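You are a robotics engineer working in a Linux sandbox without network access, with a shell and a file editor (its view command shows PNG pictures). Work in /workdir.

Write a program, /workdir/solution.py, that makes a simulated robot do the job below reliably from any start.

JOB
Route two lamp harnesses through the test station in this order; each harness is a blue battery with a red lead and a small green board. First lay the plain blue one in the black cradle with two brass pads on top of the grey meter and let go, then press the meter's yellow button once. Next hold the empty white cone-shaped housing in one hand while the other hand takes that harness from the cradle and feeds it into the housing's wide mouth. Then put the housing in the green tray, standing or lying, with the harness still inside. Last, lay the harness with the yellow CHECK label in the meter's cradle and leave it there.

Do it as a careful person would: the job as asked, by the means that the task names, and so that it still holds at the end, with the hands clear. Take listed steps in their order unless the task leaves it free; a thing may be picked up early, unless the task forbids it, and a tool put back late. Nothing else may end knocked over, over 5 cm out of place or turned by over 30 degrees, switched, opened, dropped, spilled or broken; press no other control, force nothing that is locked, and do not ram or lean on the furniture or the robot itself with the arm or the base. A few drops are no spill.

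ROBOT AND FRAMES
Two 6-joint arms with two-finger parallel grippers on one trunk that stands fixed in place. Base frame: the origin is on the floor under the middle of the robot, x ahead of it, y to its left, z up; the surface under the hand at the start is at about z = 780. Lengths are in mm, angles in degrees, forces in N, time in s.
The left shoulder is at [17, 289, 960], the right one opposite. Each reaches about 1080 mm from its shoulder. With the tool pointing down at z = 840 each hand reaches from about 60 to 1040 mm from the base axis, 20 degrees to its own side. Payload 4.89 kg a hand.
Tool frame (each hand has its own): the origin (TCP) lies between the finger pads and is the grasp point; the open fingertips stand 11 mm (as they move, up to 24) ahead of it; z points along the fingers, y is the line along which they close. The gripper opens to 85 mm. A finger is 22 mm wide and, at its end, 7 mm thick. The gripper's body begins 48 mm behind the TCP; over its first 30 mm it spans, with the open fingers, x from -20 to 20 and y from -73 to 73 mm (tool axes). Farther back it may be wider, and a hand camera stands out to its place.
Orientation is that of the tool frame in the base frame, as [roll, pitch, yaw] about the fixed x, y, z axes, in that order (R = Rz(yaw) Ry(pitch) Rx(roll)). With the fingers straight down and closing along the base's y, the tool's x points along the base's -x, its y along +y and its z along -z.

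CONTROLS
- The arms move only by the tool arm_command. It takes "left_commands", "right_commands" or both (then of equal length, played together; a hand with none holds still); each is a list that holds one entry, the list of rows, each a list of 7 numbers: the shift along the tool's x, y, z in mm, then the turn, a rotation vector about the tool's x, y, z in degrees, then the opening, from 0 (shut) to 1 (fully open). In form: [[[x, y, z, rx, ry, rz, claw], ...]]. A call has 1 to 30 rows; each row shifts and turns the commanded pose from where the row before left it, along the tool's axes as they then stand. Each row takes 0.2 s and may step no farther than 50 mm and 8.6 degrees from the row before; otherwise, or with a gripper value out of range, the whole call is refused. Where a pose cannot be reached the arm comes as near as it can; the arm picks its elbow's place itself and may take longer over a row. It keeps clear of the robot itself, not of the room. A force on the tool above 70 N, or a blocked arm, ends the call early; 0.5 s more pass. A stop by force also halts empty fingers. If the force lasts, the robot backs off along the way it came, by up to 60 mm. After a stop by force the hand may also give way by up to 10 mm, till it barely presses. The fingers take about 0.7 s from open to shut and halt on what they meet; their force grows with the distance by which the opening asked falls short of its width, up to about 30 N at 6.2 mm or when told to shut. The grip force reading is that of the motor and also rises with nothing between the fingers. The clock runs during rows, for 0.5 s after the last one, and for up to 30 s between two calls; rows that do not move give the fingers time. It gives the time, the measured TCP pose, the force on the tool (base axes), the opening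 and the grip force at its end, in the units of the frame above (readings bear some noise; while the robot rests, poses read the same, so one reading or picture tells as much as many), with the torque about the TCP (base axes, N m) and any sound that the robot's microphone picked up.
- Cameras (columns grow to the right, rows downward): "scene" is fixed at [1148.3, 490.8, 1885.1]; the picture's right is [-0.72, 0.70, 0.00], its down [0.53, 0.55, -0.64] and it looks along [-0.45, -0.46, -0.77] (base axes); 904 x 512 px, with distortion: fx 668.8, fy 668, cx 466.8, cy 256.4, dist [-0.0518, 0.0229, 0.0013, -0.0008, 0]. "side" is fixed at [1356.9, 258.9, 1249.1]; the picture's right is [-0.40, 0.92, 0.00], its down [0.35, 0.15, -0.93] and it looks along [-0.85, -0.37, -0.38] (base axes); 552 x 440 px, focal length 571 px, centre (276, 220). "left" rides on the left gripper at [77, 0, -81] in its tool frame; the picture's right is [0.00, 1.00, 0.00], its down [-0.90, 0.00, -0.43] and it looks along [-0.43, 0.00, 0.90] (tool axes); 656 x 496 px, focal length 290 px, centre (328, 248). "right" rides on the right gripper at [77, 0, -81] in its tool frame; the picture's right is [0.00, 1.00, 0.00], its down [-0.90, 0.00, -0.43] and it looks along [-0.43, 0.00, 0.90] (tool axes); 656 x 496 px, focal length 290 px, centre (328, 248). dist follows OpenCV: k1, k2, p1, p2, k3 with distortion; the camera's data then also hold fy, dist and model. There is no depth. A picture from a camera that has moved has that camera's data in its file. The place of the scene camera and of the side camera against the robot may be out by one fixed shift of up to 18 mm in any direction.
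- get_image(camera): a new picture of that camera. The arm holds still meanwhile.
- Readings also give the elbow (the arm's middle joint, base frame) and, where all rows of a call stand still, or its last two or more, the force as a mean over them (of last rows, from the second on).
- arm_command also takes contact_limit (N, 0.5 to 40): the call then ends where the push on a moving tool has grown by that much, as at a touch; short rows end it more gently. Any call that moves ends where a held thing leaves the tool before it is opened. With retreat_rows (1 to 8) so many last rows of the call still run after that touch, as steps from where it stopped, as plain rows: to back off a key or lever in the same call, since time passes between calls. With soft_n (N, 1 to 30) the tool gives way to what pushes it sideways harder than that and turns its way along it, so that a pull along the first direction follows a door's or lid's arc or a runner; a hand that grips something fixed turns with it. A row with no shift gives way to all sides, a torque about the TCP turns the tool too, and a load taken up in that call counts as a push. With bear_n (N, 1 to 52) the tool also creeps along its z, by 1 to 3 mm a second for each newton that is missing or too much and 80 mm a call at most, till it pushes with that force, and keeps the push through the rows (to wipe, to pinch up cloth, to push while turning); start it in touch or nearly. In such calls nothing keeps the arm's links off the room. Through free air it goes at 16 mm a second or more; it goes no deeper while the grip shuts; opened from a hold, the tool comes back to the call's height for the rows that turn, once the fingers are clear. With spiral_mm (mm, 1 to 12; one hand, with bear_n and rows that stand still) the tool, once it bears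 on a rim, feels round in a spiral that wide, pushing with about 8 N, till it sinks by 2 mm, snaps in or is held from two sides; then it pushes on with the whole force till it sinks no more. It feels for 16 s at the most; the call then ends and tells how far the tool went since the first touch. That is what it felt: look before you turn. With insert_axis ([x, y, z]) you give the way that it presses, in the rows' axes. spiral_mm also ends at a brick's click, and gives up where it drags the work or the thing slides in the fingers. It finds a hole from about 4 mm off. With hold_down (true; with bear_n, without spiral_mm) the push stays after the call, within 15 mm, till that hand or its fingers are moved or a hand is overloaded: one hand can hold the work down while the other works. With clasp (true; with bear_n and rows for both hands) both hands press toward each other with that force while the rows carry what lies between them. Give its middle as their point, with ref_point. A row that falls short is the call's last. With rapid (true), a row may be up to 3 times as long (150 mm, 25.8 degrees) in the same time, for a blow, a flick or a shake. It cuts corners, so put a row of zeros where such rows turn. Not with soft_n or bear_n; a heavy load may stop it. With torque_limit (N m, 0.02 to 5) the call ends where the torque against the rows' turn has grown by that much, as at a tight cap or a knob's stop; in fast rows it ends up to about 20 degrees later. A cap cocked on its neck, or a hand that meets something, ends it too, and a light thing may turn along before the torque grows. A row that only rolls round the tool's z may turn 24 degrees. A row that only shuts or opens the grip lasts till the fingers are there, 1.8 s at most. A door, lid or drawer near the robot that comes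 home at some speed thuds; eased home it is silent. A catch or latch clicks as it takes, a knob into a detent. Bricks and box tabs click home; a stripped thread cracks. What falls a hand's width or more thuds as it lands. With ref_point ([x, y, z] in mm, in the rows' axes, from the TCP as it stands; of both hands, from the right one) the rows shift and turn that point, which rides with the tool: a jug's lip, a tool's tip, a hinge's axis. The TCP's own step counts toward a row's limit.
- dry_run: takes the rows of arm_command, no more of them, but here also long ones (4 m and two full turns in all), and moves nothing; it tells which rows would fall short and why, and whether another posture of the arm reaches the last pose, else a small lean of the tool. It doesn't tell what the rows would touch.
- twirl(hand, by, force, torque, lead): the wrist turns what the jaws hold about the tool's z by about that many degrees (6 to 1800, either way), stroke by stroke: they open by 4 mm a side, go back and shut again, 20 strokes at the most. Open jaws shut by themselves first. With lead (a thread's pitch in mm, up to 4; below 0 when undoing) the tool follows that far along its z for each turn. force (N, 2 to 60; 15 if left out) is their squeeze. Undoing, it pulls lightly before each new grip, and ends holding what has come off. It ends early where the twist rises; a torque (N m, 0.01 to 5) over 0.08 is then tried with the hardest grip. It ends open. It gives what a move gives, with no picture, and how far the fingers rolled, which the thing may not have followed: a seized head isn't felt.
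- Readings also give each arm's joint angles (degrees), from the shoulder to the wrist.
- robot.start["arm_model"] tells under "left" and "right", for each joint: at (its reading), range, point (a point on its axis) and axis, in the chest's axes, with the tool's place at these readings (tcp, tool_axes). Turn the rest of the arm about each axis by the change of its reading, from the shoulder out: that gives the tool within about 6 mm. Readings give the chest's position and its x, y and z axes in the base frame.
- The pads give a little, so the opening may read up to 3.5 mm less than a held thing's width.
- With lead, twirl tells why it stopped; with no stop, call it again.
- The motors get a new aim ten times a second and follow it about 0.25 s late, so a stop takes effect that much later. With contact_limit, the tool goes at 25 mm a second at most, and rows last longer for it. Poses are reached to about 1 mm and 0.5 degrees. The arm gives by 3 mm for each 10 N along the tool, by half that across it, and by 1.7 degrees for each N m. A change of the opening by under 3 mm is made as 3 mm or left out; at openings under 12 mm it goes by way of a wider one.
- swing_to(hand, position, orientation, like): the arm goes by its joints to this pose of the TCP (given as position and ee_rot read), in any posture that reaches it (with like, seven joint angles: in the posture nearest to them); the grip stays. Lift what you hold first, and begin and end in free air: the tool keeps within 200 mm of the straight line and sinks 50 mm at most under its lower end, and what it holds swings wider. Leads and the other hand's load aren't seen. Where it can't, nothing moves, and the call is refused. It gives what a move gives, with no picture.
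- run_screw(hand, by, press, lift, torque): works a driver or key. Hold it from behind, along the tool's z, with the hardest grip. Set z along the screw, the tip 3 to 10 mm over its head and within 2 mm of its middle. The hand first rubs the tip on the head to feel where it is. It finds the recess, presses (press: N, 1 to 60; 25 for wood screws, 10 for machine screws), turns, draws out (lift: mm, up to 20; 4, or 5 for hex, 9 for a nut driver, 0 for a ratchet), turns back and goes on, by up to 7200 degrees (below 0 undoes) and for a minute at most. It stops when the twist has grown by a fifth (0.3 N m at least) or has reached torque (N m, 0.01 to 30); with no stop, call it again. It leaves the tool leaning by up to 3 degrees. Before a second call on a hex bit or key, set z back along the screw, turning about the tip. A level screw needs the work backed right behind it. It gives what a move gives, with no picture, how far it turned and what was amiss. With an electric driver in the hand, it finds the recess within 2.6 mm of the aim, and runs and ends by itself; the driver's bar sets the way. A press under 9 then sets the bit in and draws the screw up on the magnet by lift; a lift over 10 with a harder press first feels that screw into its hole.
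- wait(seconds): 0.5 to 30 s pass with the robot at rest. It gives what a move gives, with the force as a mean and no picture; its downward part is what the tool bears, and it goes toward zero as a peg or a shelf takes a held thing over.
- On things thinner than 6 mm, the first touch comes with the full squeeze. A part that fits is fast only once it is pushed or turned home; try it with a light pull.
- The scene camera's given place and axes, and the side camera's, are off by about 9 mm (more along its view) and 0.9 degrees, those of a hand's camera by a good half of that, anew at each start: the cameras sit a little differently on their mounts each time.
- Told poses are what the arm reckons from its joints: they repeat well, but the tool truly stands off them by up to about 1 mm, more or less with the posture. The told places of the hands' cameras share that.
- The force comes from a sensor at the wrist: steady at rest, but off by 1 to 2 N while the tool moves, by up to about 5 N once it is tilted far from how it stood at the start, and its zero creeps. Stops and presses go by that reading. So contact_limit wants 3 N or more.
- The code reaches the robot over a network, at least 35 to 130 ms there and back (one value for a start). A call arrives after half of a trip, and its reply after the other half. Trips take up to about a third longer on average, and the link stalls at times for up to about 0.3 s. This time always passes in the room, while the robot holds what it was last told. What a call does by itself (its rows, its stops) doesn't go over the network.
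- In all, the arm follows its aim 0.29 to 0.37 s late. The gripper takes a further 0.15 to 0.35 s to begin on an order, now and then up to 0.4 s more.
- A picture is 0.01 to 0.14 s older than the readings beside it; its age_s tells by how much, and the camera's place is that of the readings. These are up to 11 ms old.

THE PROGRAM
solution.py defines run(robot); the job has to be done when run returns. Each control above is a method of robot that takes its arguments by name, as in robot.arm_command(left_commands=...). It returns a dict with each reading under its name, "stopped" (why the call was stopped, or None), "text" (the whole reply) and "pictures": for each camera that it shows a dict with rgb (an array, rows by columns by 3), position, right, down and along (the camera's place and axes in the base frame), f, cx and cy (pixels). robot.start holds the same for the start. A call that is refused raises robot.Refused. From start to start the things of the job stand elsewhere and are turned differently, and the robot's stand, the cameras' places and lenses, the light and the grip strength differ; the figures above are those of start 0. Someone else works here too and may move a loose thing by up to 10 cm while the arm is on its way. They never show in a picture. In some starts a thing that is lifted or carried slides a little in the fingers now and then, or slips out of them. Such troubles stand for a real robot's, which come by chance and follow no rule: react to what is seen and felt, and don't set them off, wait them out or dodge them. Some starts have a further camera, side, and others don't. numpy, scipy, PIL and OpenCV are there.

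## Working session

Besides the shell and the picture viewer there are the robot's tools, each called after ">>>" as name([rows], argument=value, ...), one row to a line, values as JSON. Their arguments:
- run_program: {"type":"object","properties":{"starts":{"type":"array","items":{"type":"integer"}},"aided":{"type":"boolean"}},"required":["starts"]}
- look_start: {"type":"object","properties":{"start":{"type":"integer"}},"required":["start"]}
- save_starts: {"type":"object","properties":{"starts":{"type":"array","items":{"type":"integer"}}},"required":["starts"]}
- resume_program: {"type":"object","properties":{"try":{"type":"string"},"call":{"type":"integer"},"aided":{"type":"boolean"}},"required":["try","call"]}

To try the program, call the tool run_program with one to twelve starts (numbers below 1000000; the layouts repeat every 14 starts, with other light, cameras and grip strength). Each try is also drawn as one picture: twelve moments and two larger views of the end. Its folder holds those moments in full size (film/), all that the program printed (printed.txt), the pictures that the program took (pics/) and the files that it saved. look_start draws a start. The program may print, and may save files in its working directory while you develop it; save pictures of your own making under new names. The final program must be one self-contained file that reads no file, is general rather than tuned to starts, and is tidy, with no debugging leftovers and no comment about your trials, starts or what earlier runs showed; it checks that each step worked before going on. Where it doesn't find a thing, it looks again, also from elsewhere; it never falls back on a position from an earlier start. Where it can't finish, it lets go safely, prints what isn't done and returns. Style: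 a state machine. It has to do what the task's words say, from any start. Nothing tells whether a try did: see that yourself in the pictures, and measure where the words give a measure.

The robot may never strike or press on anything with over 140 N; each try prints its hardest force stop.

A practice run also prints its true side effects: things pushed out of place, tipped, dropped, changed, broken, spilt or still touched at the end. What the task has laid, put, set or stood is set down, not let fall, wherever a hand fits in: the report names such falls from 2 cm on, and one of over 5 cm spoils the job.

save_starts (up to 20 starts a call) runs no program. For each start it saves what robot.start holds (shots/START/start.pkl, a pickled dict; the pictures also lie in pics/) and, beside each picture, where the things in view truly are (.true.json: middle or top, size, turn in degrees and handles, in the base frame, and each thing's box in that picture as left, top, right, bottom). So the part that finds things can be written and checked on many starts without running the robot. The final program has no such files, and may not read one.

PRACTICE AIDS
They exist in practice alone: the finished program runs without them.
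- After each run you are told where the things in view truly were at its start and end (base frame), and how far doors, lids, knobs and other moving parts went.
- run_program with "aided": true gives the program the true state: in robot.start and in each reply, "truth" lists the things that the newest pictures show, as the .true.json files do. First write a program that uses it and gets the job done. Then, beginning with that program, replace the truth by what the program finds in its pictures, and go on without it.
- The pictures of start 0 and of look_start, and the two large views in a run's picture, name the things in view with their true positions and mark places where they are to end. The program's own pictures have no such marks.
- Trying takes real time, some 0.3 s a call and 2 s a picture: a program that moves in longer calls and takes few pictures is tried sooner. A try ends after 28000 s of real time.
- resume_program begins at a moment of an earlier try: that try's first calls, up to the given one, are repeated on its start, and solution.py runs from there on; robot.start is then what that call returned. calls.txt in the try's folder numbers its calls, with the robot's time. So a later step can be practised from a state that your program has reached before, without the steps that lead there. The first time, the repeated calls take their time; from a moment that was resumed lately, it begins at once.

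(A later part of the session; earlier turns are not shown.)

>>> run_program(starts=[8,3,5,6], aided=true)

```text
start 8: the program ran to its end; ended at 96 s after 41 calls; force stops 0; side effects: none; picture: runs/012_start8/film.png
truly, at the start (base frame, mm): battery middle [738.0, 100.0, 789.0], turned -90.0 degrees; meter cradle top [1005.0, -20.0, 836.0], turned -90.0 degrees; yellow test button middle [932.0, -65.0, 835.0], slid to -0.0 (shut 0.0, open 4.0); empty housing middle [969.0, -158.0, 816.0], turned 72.0 degrees; green pass tray top [504.0, -63.0, 784.0], turned 25.0 degrees; suspect battery middle [738.0, 220.0, 789.0], turned -90.0 degrees; driver board middle [718.0, 191.0, 782.0], turned to -0.0 degrees (shut 0.0, open 170.0); driver board middle [720.0, 77.0, 782.0], turned to -0.0 degrees (shut 0.0, open 170.0); green pass tray middle [504.0, -63.0, 805.0], turned 25.0 degrees; tester mains switch middle [923.0, 210.0, 812.0], turned to -24.0 degrees (shut -24.0, open 24.0)
truly, at the end (base frame, mm): battery middle [1004.0, -20.0, 845.0], turned -40.0 degrees; meter cradle top [1005.0, -20.0, 836.0], turned -90.0 degrees; yellow test button middle [932.0, -65.0, 835.0], slid to -0.0 (shut 0.0, open 4.0); empty housing middle [969.0, -158.0, 816.0], turned 72.0 degrees; green pass tray top [504.0, -63.0, 784.0], turned 25.0 degrees; suspect battery middle [738.0, 220.0, 789.0], turned -90.0 degrees; battery lead middle [983.0, -59.0, 843.0], turned to -0.1 degrees (shut 0.0, open 110.0); battery lead middle [984.0, -51.0, 844.0], turned to 0.0 degrees (shut 0.0, open 110.0); battery lead middle [988.0, -65.0, 841.0], turned to -0.1 degrees (shut 0.0, open 110.0); battery lead middle [996.0, -63.0, 840.0], turned to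 0.2 degrees (shut 0.0, open 110.0); driver board middle [1010.0, -48.0, 837.0], turned to 0.2 degrees (shut 0.0, open 170.0); tester mains switch middle [923.0, 210.0, 812.0], turned to -24.0 degrees (shut -24.0, open 24.0); driver board middle [718.0, 191.0, 782.0], turned to -0.0 degrees (shut 0.0, open 170.0); green pass tray middle [504.0, -63.0, 805.0], turned 25.0 degrees
truly, parts that move: yellow test button slides from 0 (shut) to 4 (open) mm: -0 at the start, -0 to 4 on the way, -0 at the end; driver board turns from 0 (shut) to 170 (open) degrees: -0 at the start, -0 to -0 on the way, -0 at the end; driver board turns from 0 (shut) to 170 (open) degrees: -0 at the start, -0 to -0 on the way, -0 at the end; tester mains switch turns from -24 (shut) to 24 (open) degrees: -24 at the start, -24 to -24 on the way, -24 at the end; battery lead turns from 0 (shut) to 110 (open) degrees: -0 at the start, -0 to -0 on the way, -0 at the end; battery lead turns from 0 (shut) to 110 (open) degrees: 0.2 at the start, 0.2 to 0.3 on the way, 0.3 at the end; battery lead turns from 0 (shut) to 110 (open) degrees: -0 at the start, -0.1 to -0 on the way, -0.1 at the end; battery lead turns from 0 (shut) to 110 (open) degrees: -0 at the start, -0 to 0.1 on the way, 0.1 at the end
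TAKE_HOUSING: the housing is out of reach
TAKE_HOUSING: the housing is out of reach
TAKE_HOUSING: the housing is out of reach
TAKE_HOUSING: the housing is out of reach
TAKE_HOUSING: the housing is out of reach
TAKE_HOUSING: the housing is out of reach
Not done: feeding it into the housing, putting the housing in the tray, laying the CHECK harness in the cradle

start 3: the program ran to its end; ended at 293 s after 151 calls; force stops 0; side effects: none; picture: runs/012_start3/film.png
truly, at the start (base frame, mm): battery middle [688.0, 50.0, 789.0], turned -90.0 degrees; meter cradle top [955.0, -70.0, 836.0], turned -90.0 degrees; yellow test button middle [882.0, -115.0, 835.0], slid to -0.0 (shut 0.0, open 4.0); empty housing middle [573.0, 48.0, 816.0], turned 49.0 degrees; green pass tray top [527.0, -320.0, 784.0], turned 89.0 degrees; suspect battery middle [688.0, 170.0, 789.0], turned -90.0 degrees; driver board middle [668.0, 141.0, 782.0], turned to -0.0 degrees (shut 0.0, open 170.0); green pass tray middle [527.0, -320.0, 805.0], turned 89.0 degrees; driver board middle [670.0, 27.0, 782.0], turned to -0.0 degrees (shut 0.0, open 170.0); tester mains switch middle [873.0, 160.0, 812.0], turned to -24.0 degrees (shut -24.0, open 24.0)
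truly, at the end (base frame, mm): battery middle [497.0, -304.0, 823.0], turned -152.0 degrees; meter cradle top [955.0, -70.0, 836.0], turned -90.0 degrees; yellow test button middle [882.0, -115.0, 835.0], slid to -0.0 (shut 0.0, open 4.0); empty housing middle [495.0, -313.0, 820.0], turned 45.0 degrees; green pass tray top [527.0, -320.0, 784.0], turned 89.0 degrees; suspect battery middle [947.0, -71.0, 845.0], turned -16.0 degrees; battery lead middle [941.0, -107.0, 844.0], turned to 1.5 degrees (shut 0.0, open 110.0); battery lead middle [943.0, -116.0, 843.0], turned to -0.8 degrees (shut 0.0, open 110.0); driver board middle [969.0, -96.0, 837.0], turned to 1.2 degrees (shut 0.0, open 170.0); battery lead middle [960.0, -115.0, 841.0], turned to -0.2 degrees (shut 0.0, open 110.0); battery lead middle [952.0, -120.0, 842.0], turned to -0.6 degrees (shut 0.0, open 110.0); tester mains switch middle [873.0, 160.0, 812.0], turned to -24.0 degrees (shut -24.0, open 24.0)
truly, parts that move: yellow test button slides from 0 (shut) to 4 (open) mm: -0 at the start, -0 to 4 on the way, -0 at the end; driver board turns from 0 (shut) to 170 (open) degrees: -0 at the start, -0 to -0 on the way, -0 at the end; driver board turns from 0 (shut) to 170 (open) degrees: -0 at the start, -0 to -0 on the way, -0 at the end; tester mains switch turns from -24 (shut) to 24 (open) degrees: -24 at the start, -24 to -24 on the way, -24 at the end; battery lead turns from 0 (shut) to 110 (open) degrees: -0 at the start, -0 to -0 on the way, -0 at the end; battery lead turns from 0 (shut) to 110 (open) degrees: 0.2 at the start, 0.2 to 0.2 on the way, 0.2 at the end; battery lead turns from 0 (shut) to 110 (open) degrees: -0 at the start, -0 to -0 on the way, -0 at the end; battery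 lead turns from 0 (shut) to 110 (open) degrees: -0 at the start, -0 to -0 on the way, -0 at the end
STOW: no way to set the housing down
The job is done.

start 5: the program ran to its end; ended at 219 s after 102 calls; force stops 0; side effects: none; picture: runs/012_start5/film.png
truly, at the start (base frame, mm): battery middle [638.0, 150.0, 789.0], turned -90.0 degrees; meter cradle top [905.0, 30.0, 836.0], turned -90.0 degrees; yellow test button middle [832.0, -15.0, 835.0], slid to -0.0 (shut 0.0, open 4.0); empty housing middle [717.0, 65.0, 816.0], turned 163.0 degrees; green pass tray top [445.0, -184.0, 784.0], turned 44.0 degrees; suspect battery middle [638.0, 270.0, 789.0], turned -90.0 degrees; driver board middle [618.0, 241.0, 782.0], turned to -0.0 degrees (shut 0.0, open 170.0); driver board middle [620.0, 127.0, 782.0], turned to -0.0 degrees (shut 0.0, open 170.0); green pass tray middle [445.0, -184.0, 805.0], turned 44.0 degrees; tester mains switch middle [823.0, 260.0, 812.0], turned to -24.0 degrees (shut -24.0, open 24.0); sprung thread contact middle [900.0, 306.0, 871.0], slid to -0.0 (shut 0.0, open 4.0)
truly, at the end (base frame, mm): battery middle [462.0, -172.0, 827.0], turned 14.0 degrees; meter cradle top [905.0, 30.0, 836.0], turned -90.0 degrees; yellow test button middle [832.0, -15.0, 835.0], slid to -0.0 (shut 0.0, open 4.0); empty housing middle [463.0, -172.0, 820.0], turned -173.0 degrees; suspect battery middle [895.0, 29.0, 845.0], turned -16.0 degrees; battery lead middle [888.0, -7.0, 844.0], turned to 0.1 degrees (shut 0.0, open 110.0); battery lead middle [890.0, -16.0, 843.0], turned to 0.0 degrees (shut 0.0, open 110.0); driver board middle [917.0, 3.0, 837.0], turned to -0.0 degrees (shut 0.0, open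 170.0); battery lead middle [907.0, -16.0, 840.0], turned to -0.2 degrees (shut 0.0, open 110.0); battery lead middle [899.0, -20.0, 841.0], turned to -0.0 degrees (shut 0.0, open 110.0); tester mains switch middle [823.0, 260.0, 812.0], turned to -24.0 degrees (shut -24.0, open 24.0); sprung thread contact middle [900.0, 306.0, 871.0], slid to -0.0 (shut 0.0, open 4.0); press ram middle [776.0, 754.0, 1079.0], slid to 0.0 (shut 0.0, open 105.0); red air valve lever middle [905.0, 520.0, 885.0], turned to 0.0 degrees (shut 0.0, open 90.0); hand brush middle [1300.0, 200.0, 1059.0], turned -82.0 degrees; thin nylon block middle [705.0, 772.0, 840.0], turned -78.0 degrees
truly, parts that move: yellow test button slides from 0 (shut) to 4 (open) mm: -0 at the start, -0 to 4 on the way, -0 at the end; driver board turns from 0 (shut) to 170 (open) degrees: -0 at the start, -0 to -0 on the way, -0 at the end; driver board turns from 0 (shut) to 170 (open) degrees: -0 at the start, -0 to -0 on the way, -0 at the end; tester mains switch turns from -24 (shut) to 24 (open) degrees: -24 at the start, -24 to -24 on the way, -24 at the end; sprung thread contact slides from 0 (shut) to 4 (open) mm: -0 at the start, -0 to -0 on the way, -0 at the end; battery lead turns from 0 (shut) to 110 (open) degrees: 0.2 at the start, 0.2 to 0.2 on the way, 0.2 at the end; battery lead turns from 0 (shut) to 110 (open) degrees: -0 at the start, -0 to -0 on the way, -0 at the end; battery lead turns from 0 (shut) to 110 (open) degrees: -0 at the start, -0 to -0 on the way, -0 at the end
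The job is done.

start 6: the program ran to its end; ended at 231 s after 104 calls; force stops 0; side effects: none; picture: runs/012_start6/film.png
truly, at the start (base frame, mm): battery middle [688.0, 150.0, 789.0], turned -90.0 degrees; meter cradle top [955.0, 30.0, 836.0], turned -90.0 degrees; yellow test button middle [882.0, -15.0, 835.0], slid to -0.0 (shut 0.0, open 4.0); empty housing middle [868.0, 182.0, 816.0], turned 123.0 degrees; green pass tray top [743.0, -207.0, 784.0], turned -85.0 degrees; suspect battery middle [688.0, 270.0, 789.0], turned -90.0 degrees; green pass tray middle [743.0, -207.0, 805.0], turned -85.0 degrees; driver board middle [668.0, 241.0, 782.0], turned to -0.0 degrees (shut 0.0, open 170.0); driver board middle [670.0, 127.0, 782.0], turned to -0.0 degrees (shut 0.0, open 170.0)
truly, at the end (base frame, mm): battery middle [748.0, -205.0, 828.0], turned -177.0 degrees; meter cradle top [955.0, 30.0, 836.0], turned -90.0 degrees; yellow test button middle [882.0, -15.0, 835.0], slid to -0.0 (shut 0.0, open 4.0); empty housing middle [745.0, -204.0, 820.0], turned -9.0 degrees; green pass tray top [743.0, -207.0, 784.0], turned -85.0 degrees; suspect battery middle [945.0, 30.0, 845.0], turned -19.0 degrees; battery lead middle [937.0, -6.0, 844.0], turned to 0.3 degrees (shut 0.0, open 110.0); battery lead middle [938.0, -15.0, 843.0], turned to -0.4 degrees (shut 0.0, open 110.0); driver board middle [966.0, 2.0, 837.0], turned to 0.7 degrees (shut 0.0, open 170.0); battery lead middle [955.0, -16.0, 841.0], turned to 0.3 degrees (shut 0.0, open 110.0); battery lead middle [947.0, -20.0, 842.0], turned to -0.0 degrees (shut 0.0, open 110.0); tester mains switch middle [873.0, 260.0, 812.0], turned to -24.0 degrees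 (shut -24.0, open 24.0); battery lead middle [741.0, -204.0, 865.0], turned to 4.3 degrees (shut 0.0, open 110.0); battery lead middle [736.0, -203.0, 871.0], turned to -7.4 degrees (shut 0.0, open 110.0); battery lead middle [727.0, -203.0, 872.0], turned to -17.6 degrees (shut 0.0, open 110.0); driver board middle [727.0, -201.0, 846.0], turned to -10.7 degrees (shut 0.0, open 170.0)
truly, parts that move: yellow test button slides from 0 (shut) to 4 (open) mm: -0 at the start, -0 to 4 on the way, -0 at the end; driver board turns from 0 (shut) to 170 (open) degrees: -0 at the start, -0 to -0 on the way, -0 at the end; driver board turns from 0 (shut) to 170 (open) degrees: -0 at the start, -0 to -0 on the way, -0 at the end; tester mains switch turns from -24 (shut) to 24 (open) degrees: -24 at the start, -24 to -24 on the way, -24 at the end; battery lead turns from 0 (shut) to 110 (open) degrees: -0 at the start, -0 to -0 on the way, -0 at the end; battery lead turns from 0 (shut) to 110 (open) degrees: 0.2 at the start, 0.2 to 0.2 on the way, 0.2 at the end; red air valve lever turns from 0 (shut) to 90 (open) degrees: 0 at the start, 0 to 0 on the way, 0 at the end; battery lead turns from 0 (shut) to 110 (open) degrees: -0 at the start, -0 to -0 on the way, -0 at the end
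The job is done.
```

```bash
cd /workdir; ls; ls runs; cat build.sh; wc -l src/*.py
```

```text
__pycache__
build.sh
crop.py
dev
pics
runs
sheet.py
shots
show_truth.py
solution.py
src
start0
v
002_start0
003_start0
004_start0
005_start2
006_start2
009_start2
010_start1
010_start2
010_start8
011_start2
011_start8
012_start3
012_start5
012_start6
012_start8
#!/bin/bash
cd /workdir; cat src/a_head.py src/b_vision.py src/c_arms.py src/d_plan.py src/e_job.py > dev/clean.py
cp dev/clean.py solution.py
for f in "$@"; do cat dev/$f.py >> solution.py; done
python -m py_compile solution.py && wc -l solution.py
  299 src/a_head.py
  315 src/b_vision.py
  132 src/c_arms.py
  230 src/d_plan.py
  485 src/e_job.py
 1461 total
```

```bash
cd /workdir; cat src/a_head.py src/b_vision.py
```

```text
"""Route two lamp harnesses through the test station.

One hand, the feeder, lays the plain harness in the meter's cradle, presses the
button, takes the harness again and feeds it into the housing, which the other
hand, the holder, holds by its rim and then stands in the tray.  Last, the
harness with the CHECK label is laid in the cradle.

The parts of this file: geometry, the things, seeing, the arms, planning, the
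robot, and the state machine.  Lengths are in mm, angles in degrees and forces
in N, in the robot's base frame unless tool axes are named.
"""
from dataclasses import dataclass, replace
from enum import Enum, auto
from functools import cached_property, lru_cache, partial
from itertools import product

import cv2
import numpy as np
from scipy.ndimage import map_coordinates
from scipy.optimize import minimize
from scipy.spatial.distance import cdist
from scipy.spatial.transform import Rotation

UP = np.array([0.0, 0.0, 1.0])
CLOSING = np.array([0.0, 1.0, 0.0])     # the line along which the fingers close, in tool axes

# Sizes of the things.  Heights are above the bench.
BENCH = 780.0
CELL_RADIUS, CELL_HALF = 9.0, 32.5
BOARD_ENDS, BOARD_OUTER, BOARD_TOP, LEAD_REACH = (-41.0, 5.0), 31.0, 3.7, 51.0
HOUSING_PROFILE = ((0, 33.8), (6, 32.0), (24, 22.5), (60, 16.0), (72, 12.5))    # depth, radius
HOUSING_HALF, RIM_RADIUS, LYING_SLOPE = 36.0, 33.8, 16.3
TRAY_HALF, TRAY_HEIGHT, TRAY_FLOOR = (120.0, 85.0), 50.0, 4.0
TESTER_HALF, TESTER_HEIGHT, SOCKET_HEIGHT = (80.0, 60.0), 70.0, 115.0
# The meter's frame lies in the middle of the cradle, with x pointing away from the button.
METER_MIDDLE, METER_HALF, METER_HEIGHT = (-28.0, 0.0), (76.0, 73.0), 52.0
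CRADLE_HALF, CRADLE_FLOOR, CRADLE_RIM = (34.0, 59.0), 56.0, 66.0
PAD_HALF, PAD_OFFSET = (32.0, 19.0), 29.0
BUTTON_PLACE, BUTTON_RADIUS, BUTTON_TOP = (-73.0, -45.0), 9.5, 59.3

# The hand.
OPEN = 85.0
FINGER_HALF, FINGER_THICK, FINGER_LONG = 11.0, 7.0, 36.6


# ---------------------------------------------------------------- geometry

def unit(v):
    v = np.asarray(v, float)
    return v / np.linalg.norm(v)


def heading(azimuth, rise=0.0):
    """The unit vector at that azimuth, raised by `rise` above level."""
    a, r = np.radians(azimuth), np.radians(rise)
    return np.array([np.cos(a) * np.cos(r), np.sin(a) * np.cos(r), np.sin(r)])


def azimuth_of(v):
    return float(np.degrees(np.arctan2(v[1], v[0])))


def turn(axis, degrees):
    return Rotation.from_rotvec(np.asarray(axis, float) * np.radians(degrees)).as_matrix()


def frame(z, x):
    """The frame with that z axis whose x axis is as near to `x` as can be."""
    z = unit(z)
    x = unit(x - z * (x @ z))
    return np.column_stack([x, np.cross(z, x), z])


def leaning(azimuth, tilt):
    """Tool axes that point down, swung out by `tilt` toward the azimuth, camera uppermost."""
    return frame(heading(azimuth, tilt - 90), heading(azimuth, tilt))


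def at_height(xy, height):
    return np.array([xy[0], xy[1], BENCH + height])


def fingertip(gap):
    """How far the fingertips stand ahead of the TCP at that opening."""
    return float(np.interp(gap, [0, 20, 35, 60, 85], [24.0, 23.7, 22.5, 18.5, 11.0]))


def rings(origin, axis, profile, n=16):
    """Points of a body of revolution; the profile lists (distance along the axis, radius)."""
    axes = frame(axis, np.eye(3)[np.abs(axis).argmin()])
    a = np.linspace(0, 2 * np.pi, n, endpoint=False)
    circle = np.outer(np.cos(a), axes[:, 0]) + np.outer(np.sin(a), axes[:, 1])
    return np.vstack([origin + d * axis + r * circle for d, r in profile])


def beads(origin, axis, profile):
    """Spheres (x, y, z, radius) strung along an axis; the profile lists (distance, radius)."""
    return np.array([[*(origin + d * axis), r] for d, r in profile])


def rectangle(centre, yaw, half):
    x, y = heading(yaw) * half[0], heading(yaw + 90) * half[1]
    return centre + np.array([x + y, x - y, -x - y, -x + y])


@dataclass(frozen=True)
class Pose:
    point: np.ndarray
    axes: np.ndarray

    @classmethod
    def bringing(cls, held, thing, across):
        """The tool pose that puts what is held (in tool axes) where `thing` is, closing along `across`."""
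        axes = frame(thing.axis, across) @ frame(held.axis, CLOSING).T
        return cls(thing.centre - axes @ held.centre, axes)

    def shifted(self, shift):
        return Pose(self.point + shift, self.axes)

    def raised(self, height):
        return self.shifted(height * UP)

    def carry(self, held):
        """Where something given in tool axes is."""
        return replace(held, centre=self.point + self.axes @ held.centre, axis=self.axes @ held.axis)

    def step_to(self, other):
        """The shift and the turn to the other pose, in tool axes."""
        return (self.axes.T @ (other.point - self.point),
                Rotation.from_matrix(self.axes.T @ other.axes).as_rotvec(degrees=True))

    def strides_to(self, other, shift=35.0, swing=7.5):
        """How many steps of that size away the other pose is."""
        way, spin = self.step_to(other)
        return max(np.linalg.norm(way) / shift, np.linalg.norm(spin) / swing)

    def line_to(self, other, shift=35.0):
        """The poses on the straight way to the other pose, one for each row."""
        count, spin = int(np.ceil(self.strides_to(other, shift))), self.step_to(other)[1]
        return [Pose(self.point + (other.point - self.point) * k / count, self.axes @ turn(spin, k / count))
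                for k in range(1, count + 1)]


# ---------------------------------------------------------------- the things

@dataclass(frozen=True)
class Harness:
    centre: np.ndarray          # of the battery
    axis: np.ndarray            # from the lead end to the free end
    name: str                   # "plain", or "suspect" with the label
    side: float = 1.0           # +1 with the board to the right of the axis, -1 to its left
    spread: float = BOARD_OUTER  # how far the board stands out from the axis

    colours = ("blue", "yellow")
    grip = 0.0                  # the opening to ask for
    gaps = (13.0, 22.0)         # the openings at which fingers hold it
    shows_tilt = True           # to the camera of the hand that holds it

    def parts(self):
        return [rings(self.centre, self.axis, [(-CELL_HALF, CELL_RADIUS), (CELL_HALF, CELL_RADIUS)])]

    def spheres(self):
        return beads(self.centre, self.axis, [(-24, 30), (8, 11), (25, 11)])

    def corners(self):
        """The corners of the battery, and those of board and lead, as the harness lies."""
        across = self.side * unit(np.cross(self.axis, UP))
        cell = product((-CELL_HALF, CELL_HALF), (-CELL_RADIUS, CELL_RADIUS))
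        board = [(u, self.spread) for u in BOARD_ENDS] + [(-LEAD_REACH, 13.0)]
        return [np.array([self.centre + u * self.axis + v * across for u, v in part]) for part in (cell, board)]

    def box(self):
        return Box(self.centre, azimuth_of(self.axis), (CELL_HALF, CELL_RADIUS), self.centre[2] - BENCH + CELL_RADIUS)


@dataclass(frozen=True)
class Housing:
    centre: np.ndarray
    axis: np.ndarray            # out of the mouth

    name = "housing"
    colours = ("white",)
    grip = 61.0                 # the thin rim would not stand the full squeeze
    gaps = (62.3, 72.0)
    shows_tilt = False

    @classmethod
    def standing(cls, xy, floor, way=1.0):
        return cls(at_height(xy, floor + HOUSING_HALF), way * UP)

    @classmethod
    def lying(cls, xy, yaw, floor):
        axis = heading(yaw, LYING_SLOPE)
        return cls(at_height(xy, floor + RIM_RADIUS * np.hypot(*axis[:2]) - HOUSING_HALF * axis[2]), axis)

    @property
    def mouth(self):
        return self.centre + HOUSING_HALF * self.axis

    def parts(self):
        return [rings(self.mouth, -self.axis, piece, 24) for piece in (HOUSING_PROFILE[:3], HOUSING_PROFILE[2:])]

    def spheres(self):
        return beads(self.mouth, -self.axis, [(6, 33), (35, 21), (58, 16)])

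    def box(self):
        half = (RIM_RADIUS + 12 * (1 - abs(self.axis[2])), RIM_RADIUS)
        return Box(self.centre, azimuth_of(self.axis), half, np.vstack(self.parts())[:, 2].max() - BENCH)


@dataclass(frozen=True)
class Box:
    """Something upright and rectangular on the bench."""
    centre: np.ndarray
    yaw: float
    half: tuple
    height: float

    def place(self, xy, height):
        return at_height(self.centre + xy[0] * heading(self.yaw) + xy[1] * heading(self.yaw + 90), height)

    def slack(self, points):
        """By how much the points lie within the box, seen from above."""
        local = (points - self.centre) @ np.column_stack([heading(self.yaw), heading(self.yaw + 90)])
        return float(np.min(self.half - np.abs(local)))

    def parts(self):
        return [np.vstack([rectangle(at_height(self.centre, h), self.yaw, self.half) for h in (0, self.height)])]

    def walls(self, thickness):
        x, y = self.half
        sides = [((s * (x + thickness / 2), 0), (thickness / 2, y + thickness)) for s in (-1, 1)]
        sides += [((0, s * (y + thickness / 2)), (x + thickness, thickness / 2)) for s in (-1, 1)]
        return [Box(self.place(xy, 0), self.yaw, half, self.height) for xy, half in sides]


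@dataclass(frozen=True)
class Meter:
    cradle: Box
    button: np.ndarray          # the middle of its top

    @classmethod
    def at(cls, x, y, yaw):
        cradle = Box(at_height((x, y), CRADLE_FLOOR), yaw, CRADLE_HALF, CRADLE_RIM)
        return cls(cradle, cradle.place(BUTTON_PLACE, BUTTON_TOP))

    @property
    def centre(self):
        return self.cradle.centre

    @property
    def body(self):
        return Box(self.cradle.place(METER_MIDDLE, 0), self.cradle.yaw, METER_HALF, METER_HEIGHT)

    def parts(self):
        pads = [rectangle(self.cradle.place((0, s * PAD_OFFSET), CRADLE_FLOOR), self.cradle.yaw, PAD_HALF)
                for s in (-1, 1)]
        return pads + [rings(self.button, -UP, [(0, BUTTON_RADIUS), (BUTTON_TOP - METER_HEIGHT, BUTTON_RADIUS)])]


class Bench(dict):
    """What is known to stand or lie on the bench, by name."""

    def tops(self):
        """The raised surfaces on which something may rest, highest first, with their heights."""
        tops = [(self["tester"], TESTER_HEIGHT)] if "tester" in self else []
        if "meter" in self:
            tops += [(self["meter"].cradle, CRADLE_FLOOR), (self["meter"].body, METER_HEIGHT)]
        return tops + ([(self["tray"], TRAY_FLOOR)] if "tray" in self else [])

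    def floor_under(self, point):
        return next((height for box, height in self.tops() if box.slack(point) > 0), 0.0)

    def rest(self, view, point, lift):
        """Where something seen at `point` is, if that point of it is `lift` above its support."""
        for box, height in self.tops():
            spot = view.slide(point, BENCH + height + lift)
            if box.slack(spot) > 0:
                return spot
        return view.slide(point, BENCH + lift)

    def boxes(self, without=()):
        boxes = []
        for name, thing in self.items():
            if name in without:
                continue
            if name == "meter":
                button = Box(thing.button, 0, (BUTTON_RADIUS, BUTTON_RADIUS), BUTTON_TOP)
                boxes += [thing.body, button, *thing.cradle.walls(5)]
            elif name == "tester":
                x, y = TESTER_HALF
                socket = replace(thing, half=(x - 25, y - 30), height=SOCKET_HEIGHT)
                switch = replace(thing, half=(x, y + 28), height=48)
                boxes += [thing, socket, switch]
            elif name == "tray":
                boxes += replace(thing, half=(TRAY_HALF[0] - 6, TRAY_HALF[1] - 6)).walls(6)
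            else:
                boxes.append(thing.box())
        return boxes

# ---------------------------------------------------------------- seeing

MAT_LEVEL = 42.0


def ramp(x, low, high):
    return np.clip((x - low) / (high - low), 0, 1).astype(np.float32)


def sample(image, pixels):
    return map_coordinates(image, [pixels[..., 1] - 0.5, pixels[..., 0] - 0.5], order=1, mode="nearest")


def climb(score, start, steps, tolerance=0.02):
    """Maximise the score near `start`; return the best parameters and their score."""
    start, steps = np.asarray(start, float), np.asarray(steps, float)
    simplex = np.vstack([np.zeros(len(start)), np.eye(len(start))])
    best = minimize(lambda x: -score(start + x * steps), simplex[0], method="Nelder-Mead",
                    options={"initial_simplex": simplex, "xatol": tolerance, "fatol": 1e-3})
    return start + best.x * steps, -best.fun


class Camera:
    """What stays the same from picture to picture: colour cast and mounting error."""

    def __init__(self, picture):
        self.error = np.zeros(6)    # shift and turn, in the camera's own axes
        self.gains = np.ones(3, np.float32)
        view = View(picture, self)
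        pixels = view.project(np.array([at_height(xy, 0) for xy in product(range(340, 620, 7), range(-280, 400, 7))]))
        pixels = pixels[view.shows(pixels)].astype(int)
        if len(pixels) > 100:       # the dark mat in front of the robot serves as a grey card
            logs = np.log(cv2.blur(picture["rgb"], (5, 5))[pixels[:, 1], pixels[:, 0]] + 1.0)
            tints, grey = logs - logs.mean(1, keepdims=True), np.zeros(3)
            for radius in (0.3, 0.2, 0.15, 0.1):
                distance = np.linalg.norm(tints - grey, axis=1)
                near = distance <= max(radius, np.percentile(distance, 10))
                grey = np.median(tints[near], axis=0)
            self.gains = (MAT_LEVEL / np.exp(grey + np.median(logs[near].mean(1)))).astype(np.float32)

    def calibrate(self, picture, tool):
        """Find the mounting error from the edges of the open fingers; tell whether they matched."""
        y, tip = OPEN / 2, fingertip(OPEN)
        rear, inner, outer = tip - FINGER_LONG, y + 1.6, y + 6.7
        # from, to, number of points, the way to the brighter side, whether that side is sure
        edges = [((11, inner, rear + 1), (11, inner, tip - 3), 12, (0, 1, 0), True),
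                 ((11, outer, rear + 1), (11, outer, tip - 12), 10, (0, -1, 0), True),
                 ((6.6, inner + 1, rear), (6.6, outer - 1, rear), 6, (1, 0, 0), True),
                 ((8, y, tip), (-8, y, tip), 6, (0, 0, -1), False),
                 ((-11, y, tip - 4), (-11, y, rear + 3), 8, (1, 0, 0), False),
                 ((9.3, y + 1, tip - 0.8), (9.3, outer - 1, tip - 0.8), 6, (-1, 0, -1), False)]
        marks, sure = [], []
        for (start, end, n, inward, known), mirror in product(edges, ([1, 1, 1], [1, -1, 1])):
            for point in np.linspace(start, end, n):
                marks.append(np.array([point, point + unit(np.subtract(end, start)), point + inward]) * mirror)
                sure.append(known)
        marks, sure = tool.point + np.array(marks) @ tool.axes.T, np.array(sure)
        view = View(picture, self)
        light = np.log(picture["rgb"].mean(2).astype(np.float32) + 10)
        smooth = {blur: cv2.GaussianBlur(light, (0, 0), blur) for blur in (2.0, 1.0)}

        def match(error, blur):
            view.mount(error)
            on, along, inward = np.moveaxis(view.project(marks), 1, 0)
            normal = (along - on)[:, ::-1] * [1, -1]
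            normal *= (blur * np.sign(np.sum(normal * (inward - on), 1)) / np.linalg.norm(normal, axis=1))[:, None]
            step = sample(smooth[blur], on + normal) - sample(smooth[blur], on - normal)
            step = np.where(sure, step, np.abs(step))
            return np.mean(step / (np.abs(step) + 0.4)) - 0.002 * error[3:] @ error[3:]

        grid = np.arange(-12, 12.1, 1.5)
        error = max((np.array([*shift, 0, 0, 0]) for shift in product(grid, grid, np.arange(-18, 18.1, 3))),
                    key=lambda e: match(e, 2.0))
        for blur in (2.0, 1.0):
            error, quality = climb(lambda e: match(e, blur), error, [0.5] * 6, 0.04)
        if quality > 0.36:
            self.error = error
        return quality > 0.36


class View:
    """One picture, with its projection and maps (0 to 1) of the colours that matter."""

    def __init__(self, picture, camera, spheres=()):
        self.picture, self.camera = picture, camera
        self.size = np.array(picture["rgb"].shape[1::-1])
        self.focal = np.array([picture["f"], picture.get("fy", picture["f"])], float)
        self.middle = np.array([picture["cx"], picture["cy"]], float)
        self.mount(camera.error)
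        self.hidden = np.zeros(self.size[::-1], np.uint8)
        for *centre, radius in spheres:
            depth, pixel = (centre - self.position) @ self.axes[2], self.project(np.array(centre))
            if depth > radius + 5 and np.abs(pixel).max() < 3000:
                cv2.circle(self.hidden, tuple(map(int, pixel)), int(max(radius, 3) * self.focal[0] / depth), 1, -1)

    def unmasked(self):
        return View(self.picture, self.camera)

    def mount(self, error):
        told = np.array([self.picture[k] for k in ("right", "down", "along")], float)
        self.position = np.asarray(self.picture["position"], float) + error[:3] @ told
        self.axes = turn(error[3:], 1).T @ told

    def project(self, points):
        d = (points - self.position) @ self.axes.T
        flat = d[..., :2] / np.maximum(d[..., 2:], 1.0)
        if self.picture.get("dist") is not None:
            k1, k2, p1, p2, k3 = self.picture["dist"]
            x, y = flat[..., 0], flat[..., 1]
            r = np.minimum(x * x + y * y, 1.2)
            bend = 1 + r * (k1 + r * (k2 + r * k3))
            flat = np.stack([x * bend + 2 * p1 * x * y + p2 * (r + 2 * x * x),
                             y * bend + 2 * p2 * x * y + p1 * (r + 2 * y * y)], -1)
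        return flat * self.focal + self.middle

    def slide(self, point, z):
        """The place at height z on the line of sight through `point`."""
        ray = point - self.position
        return self.position + ray * (z - self.position[2]) / ray[2]

    def scale(self, point):
        """Pixels for each mm at that place."""
        return self.focal[0] / max((point - self.position) @ self.axes[2], 20.0)

    def shows(self, pixels):
        inside = np.all((pixels > 1) & (pixels < self.size - 1), -1)
        index = np.clip(pixels, 0, self.size - 1).astype(int)
        return inside & (self.hidden[index[..., 1], index[..., 0]] == 0)

    def share(self, colour, points):
        """How much of that colour lies on the points, counting hidden points as none."""
        pixels = self.project(points)
        return float(np.mean(sample(self.colours[colour], pixels) * self.shows(pixels)))

    @cached_property
    def colours(self):
        rgb = cv2.GaussianBlur(self.picture["rgb"].astype(np.float32), (0, 0), 0.7) * self.camera.gains
        light = rgb[..., 1]
        red, blue = (np.log((rgb[..., k] + 4) / (light + 4)) for k in (0, 2))
        yellow = ramp(-blue, 0.15, 0.4) * ramp(red, -0.28, -0.12) * ramp(light, 30, 50)
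        return {"blue": ramp(blue - red, 0.5, 0.95) * ramp(blue, 0.15, 0.35),
                "yellow": yellow,
                "brass": np.maximum(yellow, ramp(light, 170, 210) * ramp(-blue, -0.04, 0.06)),
                "red": ramp(red, 0.1, 0.7) * ramp(blue, -0.4, -0.25),
                "green": ramp(-blue, 0.1, 0.26) * ramp(-red, 0.25, 0.45) * ramp(light, 25, 45),
                "white": ramp(-np.hypot(red + 0.07, blue - 0.1), -0.17, -0.08) * ramp(light, 50, 85),
                "beige": ramp(-np.hypot(red + 0.04, blue + 0.02), -0.22, -0.12) * ramp(light, 55, 90)}

    def outline(self, parts, band):
        """Pairs of pixels just inside and outside the outline of these convex parts, and their weights."""
        sides, hulls = [], []
        for part in parts:
            hull = cv2.convexHull(self.project(part).astype(np.float32))[:, 0].astype(float)
            edge = np.roll(hull, -1, 0) - hull
            length = np.linalg.norm(edge, axis=1) + 1e-9
            normal = edge[:, ::-1] * [1, -1] / length[:, None]
            ends = np.cumsum(length)
            walk = (np.arange(48) + 0.5) / 48 * ends[-1]
            k = np.searchsorted(ends, walk)
            points = hull[k] + edge[k] * (1 - (ends[k] - walk) / length[k])[:, None]
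            sides.append((points - band * normal[k], points + band * normal[k], np.full(48, ends[-1])))
            hulls.append((normal, np.sum(normal * hull, 1)))
        inner, outer, weight = (np.concatenate(s) for s in zip(*sides))
        for normal, offset in hulls:
            weight = weight * ((outer @ normal.T - offset).max(1) > 0)
        return inner, outer, weight / max(weight.sum(), 1e-9)

    def contrast(self, parts, colours, band, shifts=np.zeros(2)):
        """How well the outline of the parts, shifted by so many pixels, follows the edges of the colours."""
        inner, outer, weight = self.outline(parts, band)
        inner, outer = inner + shifts[..., None, :], outer + shifts[..., None, :]
        step = np.max([sample(self.colours[c], inner) - sample(self.colours[c], outer) for c in colours], 0)
        seen = weight * (self.shows(inner) & self.shows(outer))
        return np.sum(step * seen, -1) / np.maximum(seen.sum(-1), 0.6)

    def fit(self, model, spot, yaws, reach, colours):
        """Fit model(x, y, yaw) to the picture within `reach` of the spot; return it and its quality, up to 1."""
        stride, centre = reach / 5, model(*spot[:2], 0).centre
        band = max(stride * self.scale(centre), 1.5)
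        line = np.linspace(-reach, reach, 11)
        offsets = np.array([(x, y, 0) for x, y in product(line, line)])
        shifts = self.project(centre + offsets) - self.project(centre)
        scores = np.array([self.contrast(model(*spot[:2], yaw).parts(), colours, band, shifts) for yaw in yaws])
        k, n = np.unravel_index(scores.argmax(), scores.shape)
        best, quality = np.array([*(spot + offsets[n])[:2], yaws[k]]), scores[k, n]
        for band, step in ((band, 1 / 2), (max(band / 3, 1.5), 1 / 6)):
            if quality > 0.3:
                best, quality = climb(lambda x: self.contrast(model(*x).parts(), colours, band),
                                      best, np.array([stride, stride, 10]) * step, 0.1)
        return model(*best), float(quality)

    def spots(self, colours, height, inner, outer, near, count):
        """Places at that height where a patch of the colours, about `inner` wide, stands alone."""
        cell = inner / 4
        middle, reach = (np.array([680.0, 0.0]), 520.0) if near is None else (near[:2], 170.0)
        line = np.arange(-reach - outer, reach + outer, cell)
        grid = np.stack(np.broadcast_arrays(middle[0] + line[:, None], middle[1] + line, BENCH + height), -1)
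        pixels = self.project(grid)
        paint = np.max([sample(self.colours[c], pixels) for c in colours], 0) * self.shows(pixels)
        answer = cv2.blur(paint, (5, 5)) - cv2.blur(paint, (int(outer / cell) | 1,) * 2)
        answer[np.abs(grid[..., :2] - middle).max(-1) > reach] = 0
        found = []
        while len(found) < count and answer.max() > 0.12:
            spot = grid[np.unravel_index(answer.argmax(), answer.shape)]
            found.append(spot)
            answer[np.linalg.norm(grid - spot, axis=-1) < outer / 3] = 0
        return found


def ranked(fits, least):
    """The fitted things of at least that quality, best first."""
    return [thing for thing, quality in sorted(fits, key=lambda fit: -fit[1]) if quality > least]


def find_box(half, height, colour, view, bench, near):
    fits = [view.fit(lambda x, y, yaw: Box(at_height((x, y), 0), yaw, half, height),
                     spot, range(0, 180, 10), 0.75 * half[0], [colour])
            for spot in view.spots([colour], height / 2, 2 * half[1], 4.5 * half[0], near, 4)]
    return next(iter(ranked(fits, 0.63)), None)


def find_meter(view, bench, near):
    fits = [view.fit(Meter.at, spot, range(-180, 180, 10), 30, ["brass"])
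            for spot in view.spots(["brass"], CRADLE_FLOOR, 80, 200, near, 5)]
    for meter in ranked(fits, 0.5):
        if view.share("yellow", meter.button[None]) > 0.5:
            button, _ = climb(lambda xy: view.contrast(replace(meter, button=at_height(xy, BUTTON_TOP)).parts()[2:],
                                                       ["yellow"], 2.0), meter.button[:2], (1, 1))
            return replace(meter, button=at_height(button, BUTTON_TOP))
    return None


def find_housing(view, bench, near):
    """The housing: standing mouth up unless it clearly fits better lying or upside down."""
    fits = []
    for spot in view.spots(Housing.colours, 45, 45, 130, near, 20 if near is None else 5):
        spot = bench.rest(view, spot, 45)
        floor = spot[2] - BENCH - 45
        for model, yaws, doubt in ((lambda x, y, yaw: Housing.standing((x, y), floor), [0], 0.0),
                                   (lambda x, y, yaw: Housing.standing((x, y), floor, -1), [0], 0.12),
                                   (lambda x, y, yaw: Housing.lying((x, y), yaw, floor), range(0, 360, 15), 0.12)):
            housing, quality = view.fit(model, spot, yaws, 28, Housing.colours)
            fits.append((housing, quality - doubt))
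    return next(iter(ranked(fits, 0.46)), None)


def find_harness(name, view, bench, near):
    fits = []
    for spot in view.spots(["blue"], CELL_RADIUS, 14, 75, near, 8):
        spot = bench.rest(view, spot, CELL_RADIUS)
        fits.append(view.fit(lambda x, y, yaw: Harness(np.array([x, y, spot[2]]), heading(yaw), name),
                             spot, range(0, 180, 12), 27, Harness.colours))
    wanted, unwanted = Harness.colours if name == "plain" else Harness.colours[::-1]
    for harness in ranked(fits, 0.42):
        ends, waist = (rings(harness.centre, harness.axis, [(d, 7) for d in stations])
                       for stations in ((-27, -25, 25, 27), range(-14, 15, 2)))
        if min(view.share("blue", ends), view.share(wanted, waist)) > 0.35 and view.share(unwanted, waist) < 0.25:
            harness = with_lead(view, harness)
            if harness:
                return harness
    return None


def with_lead(view, harness):
    """Tell the ends of a lying battery apart by the red lead, and see where its board is."""
    across = np.cross(harness.axis, UP)
    u, v = np.meshgrid(np.arange(-60.0, 60.1), np.arange(-55.0, 55.1))
    pixels = view.project(harness.centre + u[..., None] * harness.axis + v[..., None] * across - 4 * UP)
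    red, green = (sample(view.colours[c], pixels) * view.shows(pixels) for c in ("red", "green"))
    red *= (np.abs(u) > CELL_HALF) & (np.abs(v) < 36)
    if red.sum() < 2:
        return None
    end = np.sign(np.sum(red * np.sign(u)))
    side = np.sign(np.sum(red * (u * end > 0) * v)) or 1.0
    board = (v * side)[(green > 0.5) & (v * side > CELL_RADIUS)]
    spread = np.percentile(board, 98) if 150 < board.size < 1000 else BOARD_OUTER
    return replace(harness, axis=-end * harness.axis, side=-end * side, spread=float(spread))


FINDERS = {"meter": find_meter,
           "tester": partial(find_box, TESTER_HALF, TESTER_HEIGHT, "beige"),
           "tray": partial(find_box, TRAY_HALF, TRAY_HEIGHT, "green"),
           "housing": find_housing,
           "plain": partial(find_harness, "plain"),
           "suspect": partial(find_harness, "suspect")}
LOOSE = ("tray", "housing", "plain", "suspect")


def find_held(view, tool, held, gap):
    """How a held thing sits now (in tool axes), or None if it is not to be seen between the fingers."""
    view = view.unmasked()      # its outline runs right along the fingers
    squeeze = np.array([1, gap / np.ptp(np.vstack(held.parts())[:, 1]), 1])

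    def slid(x):
        spin = turn(CLOSING, x[3] * held.shows_tilt)
        return replace(held, centre=spin @ held.centre + x[:3] * [1, 0, 1], axis=spin @ held.axis)

    def score(band, x):
        parts = [tool.point + (part * squeeze + x[1] * CLOSING) @ tool.axes.T for part in slid(x).parts()]
        return view.contrast(parts, held.colours, band) - 0.01 * np.linalg.norm(x / [3, 2, 3, 4])

    grid = np.array(list(product(range(-15, 16, 5), [0], range(-15, 16, 5), range(-30, 31, 10))), float)
    slide = max(grid, key=partial(score, 6.0))
    for band in (5.0, 2.0):
        slide, quality = climb(partial(score, band), slide, np.array([0.6, 0.2, 0.6, 1.0]) * band, 0.05)
    unmoved = max(score(2.0, np.array([x, y, 0, 0])) for x, y in product((-1, 0, 1), (-1.6, -0.8, 0, 0.8, 1.6)))
    if quality < 0.3:
        return None
    return slid(slide) if quality > unmoved + 0.1 else held


def shows_harness_in(view, housing):
    inside = rings(housing.mouth, -housing.axis, product((0, 15, 30), (4, 10, 16, 22)))
    return view.unmasked().share("blue", inside) > 0.04
```

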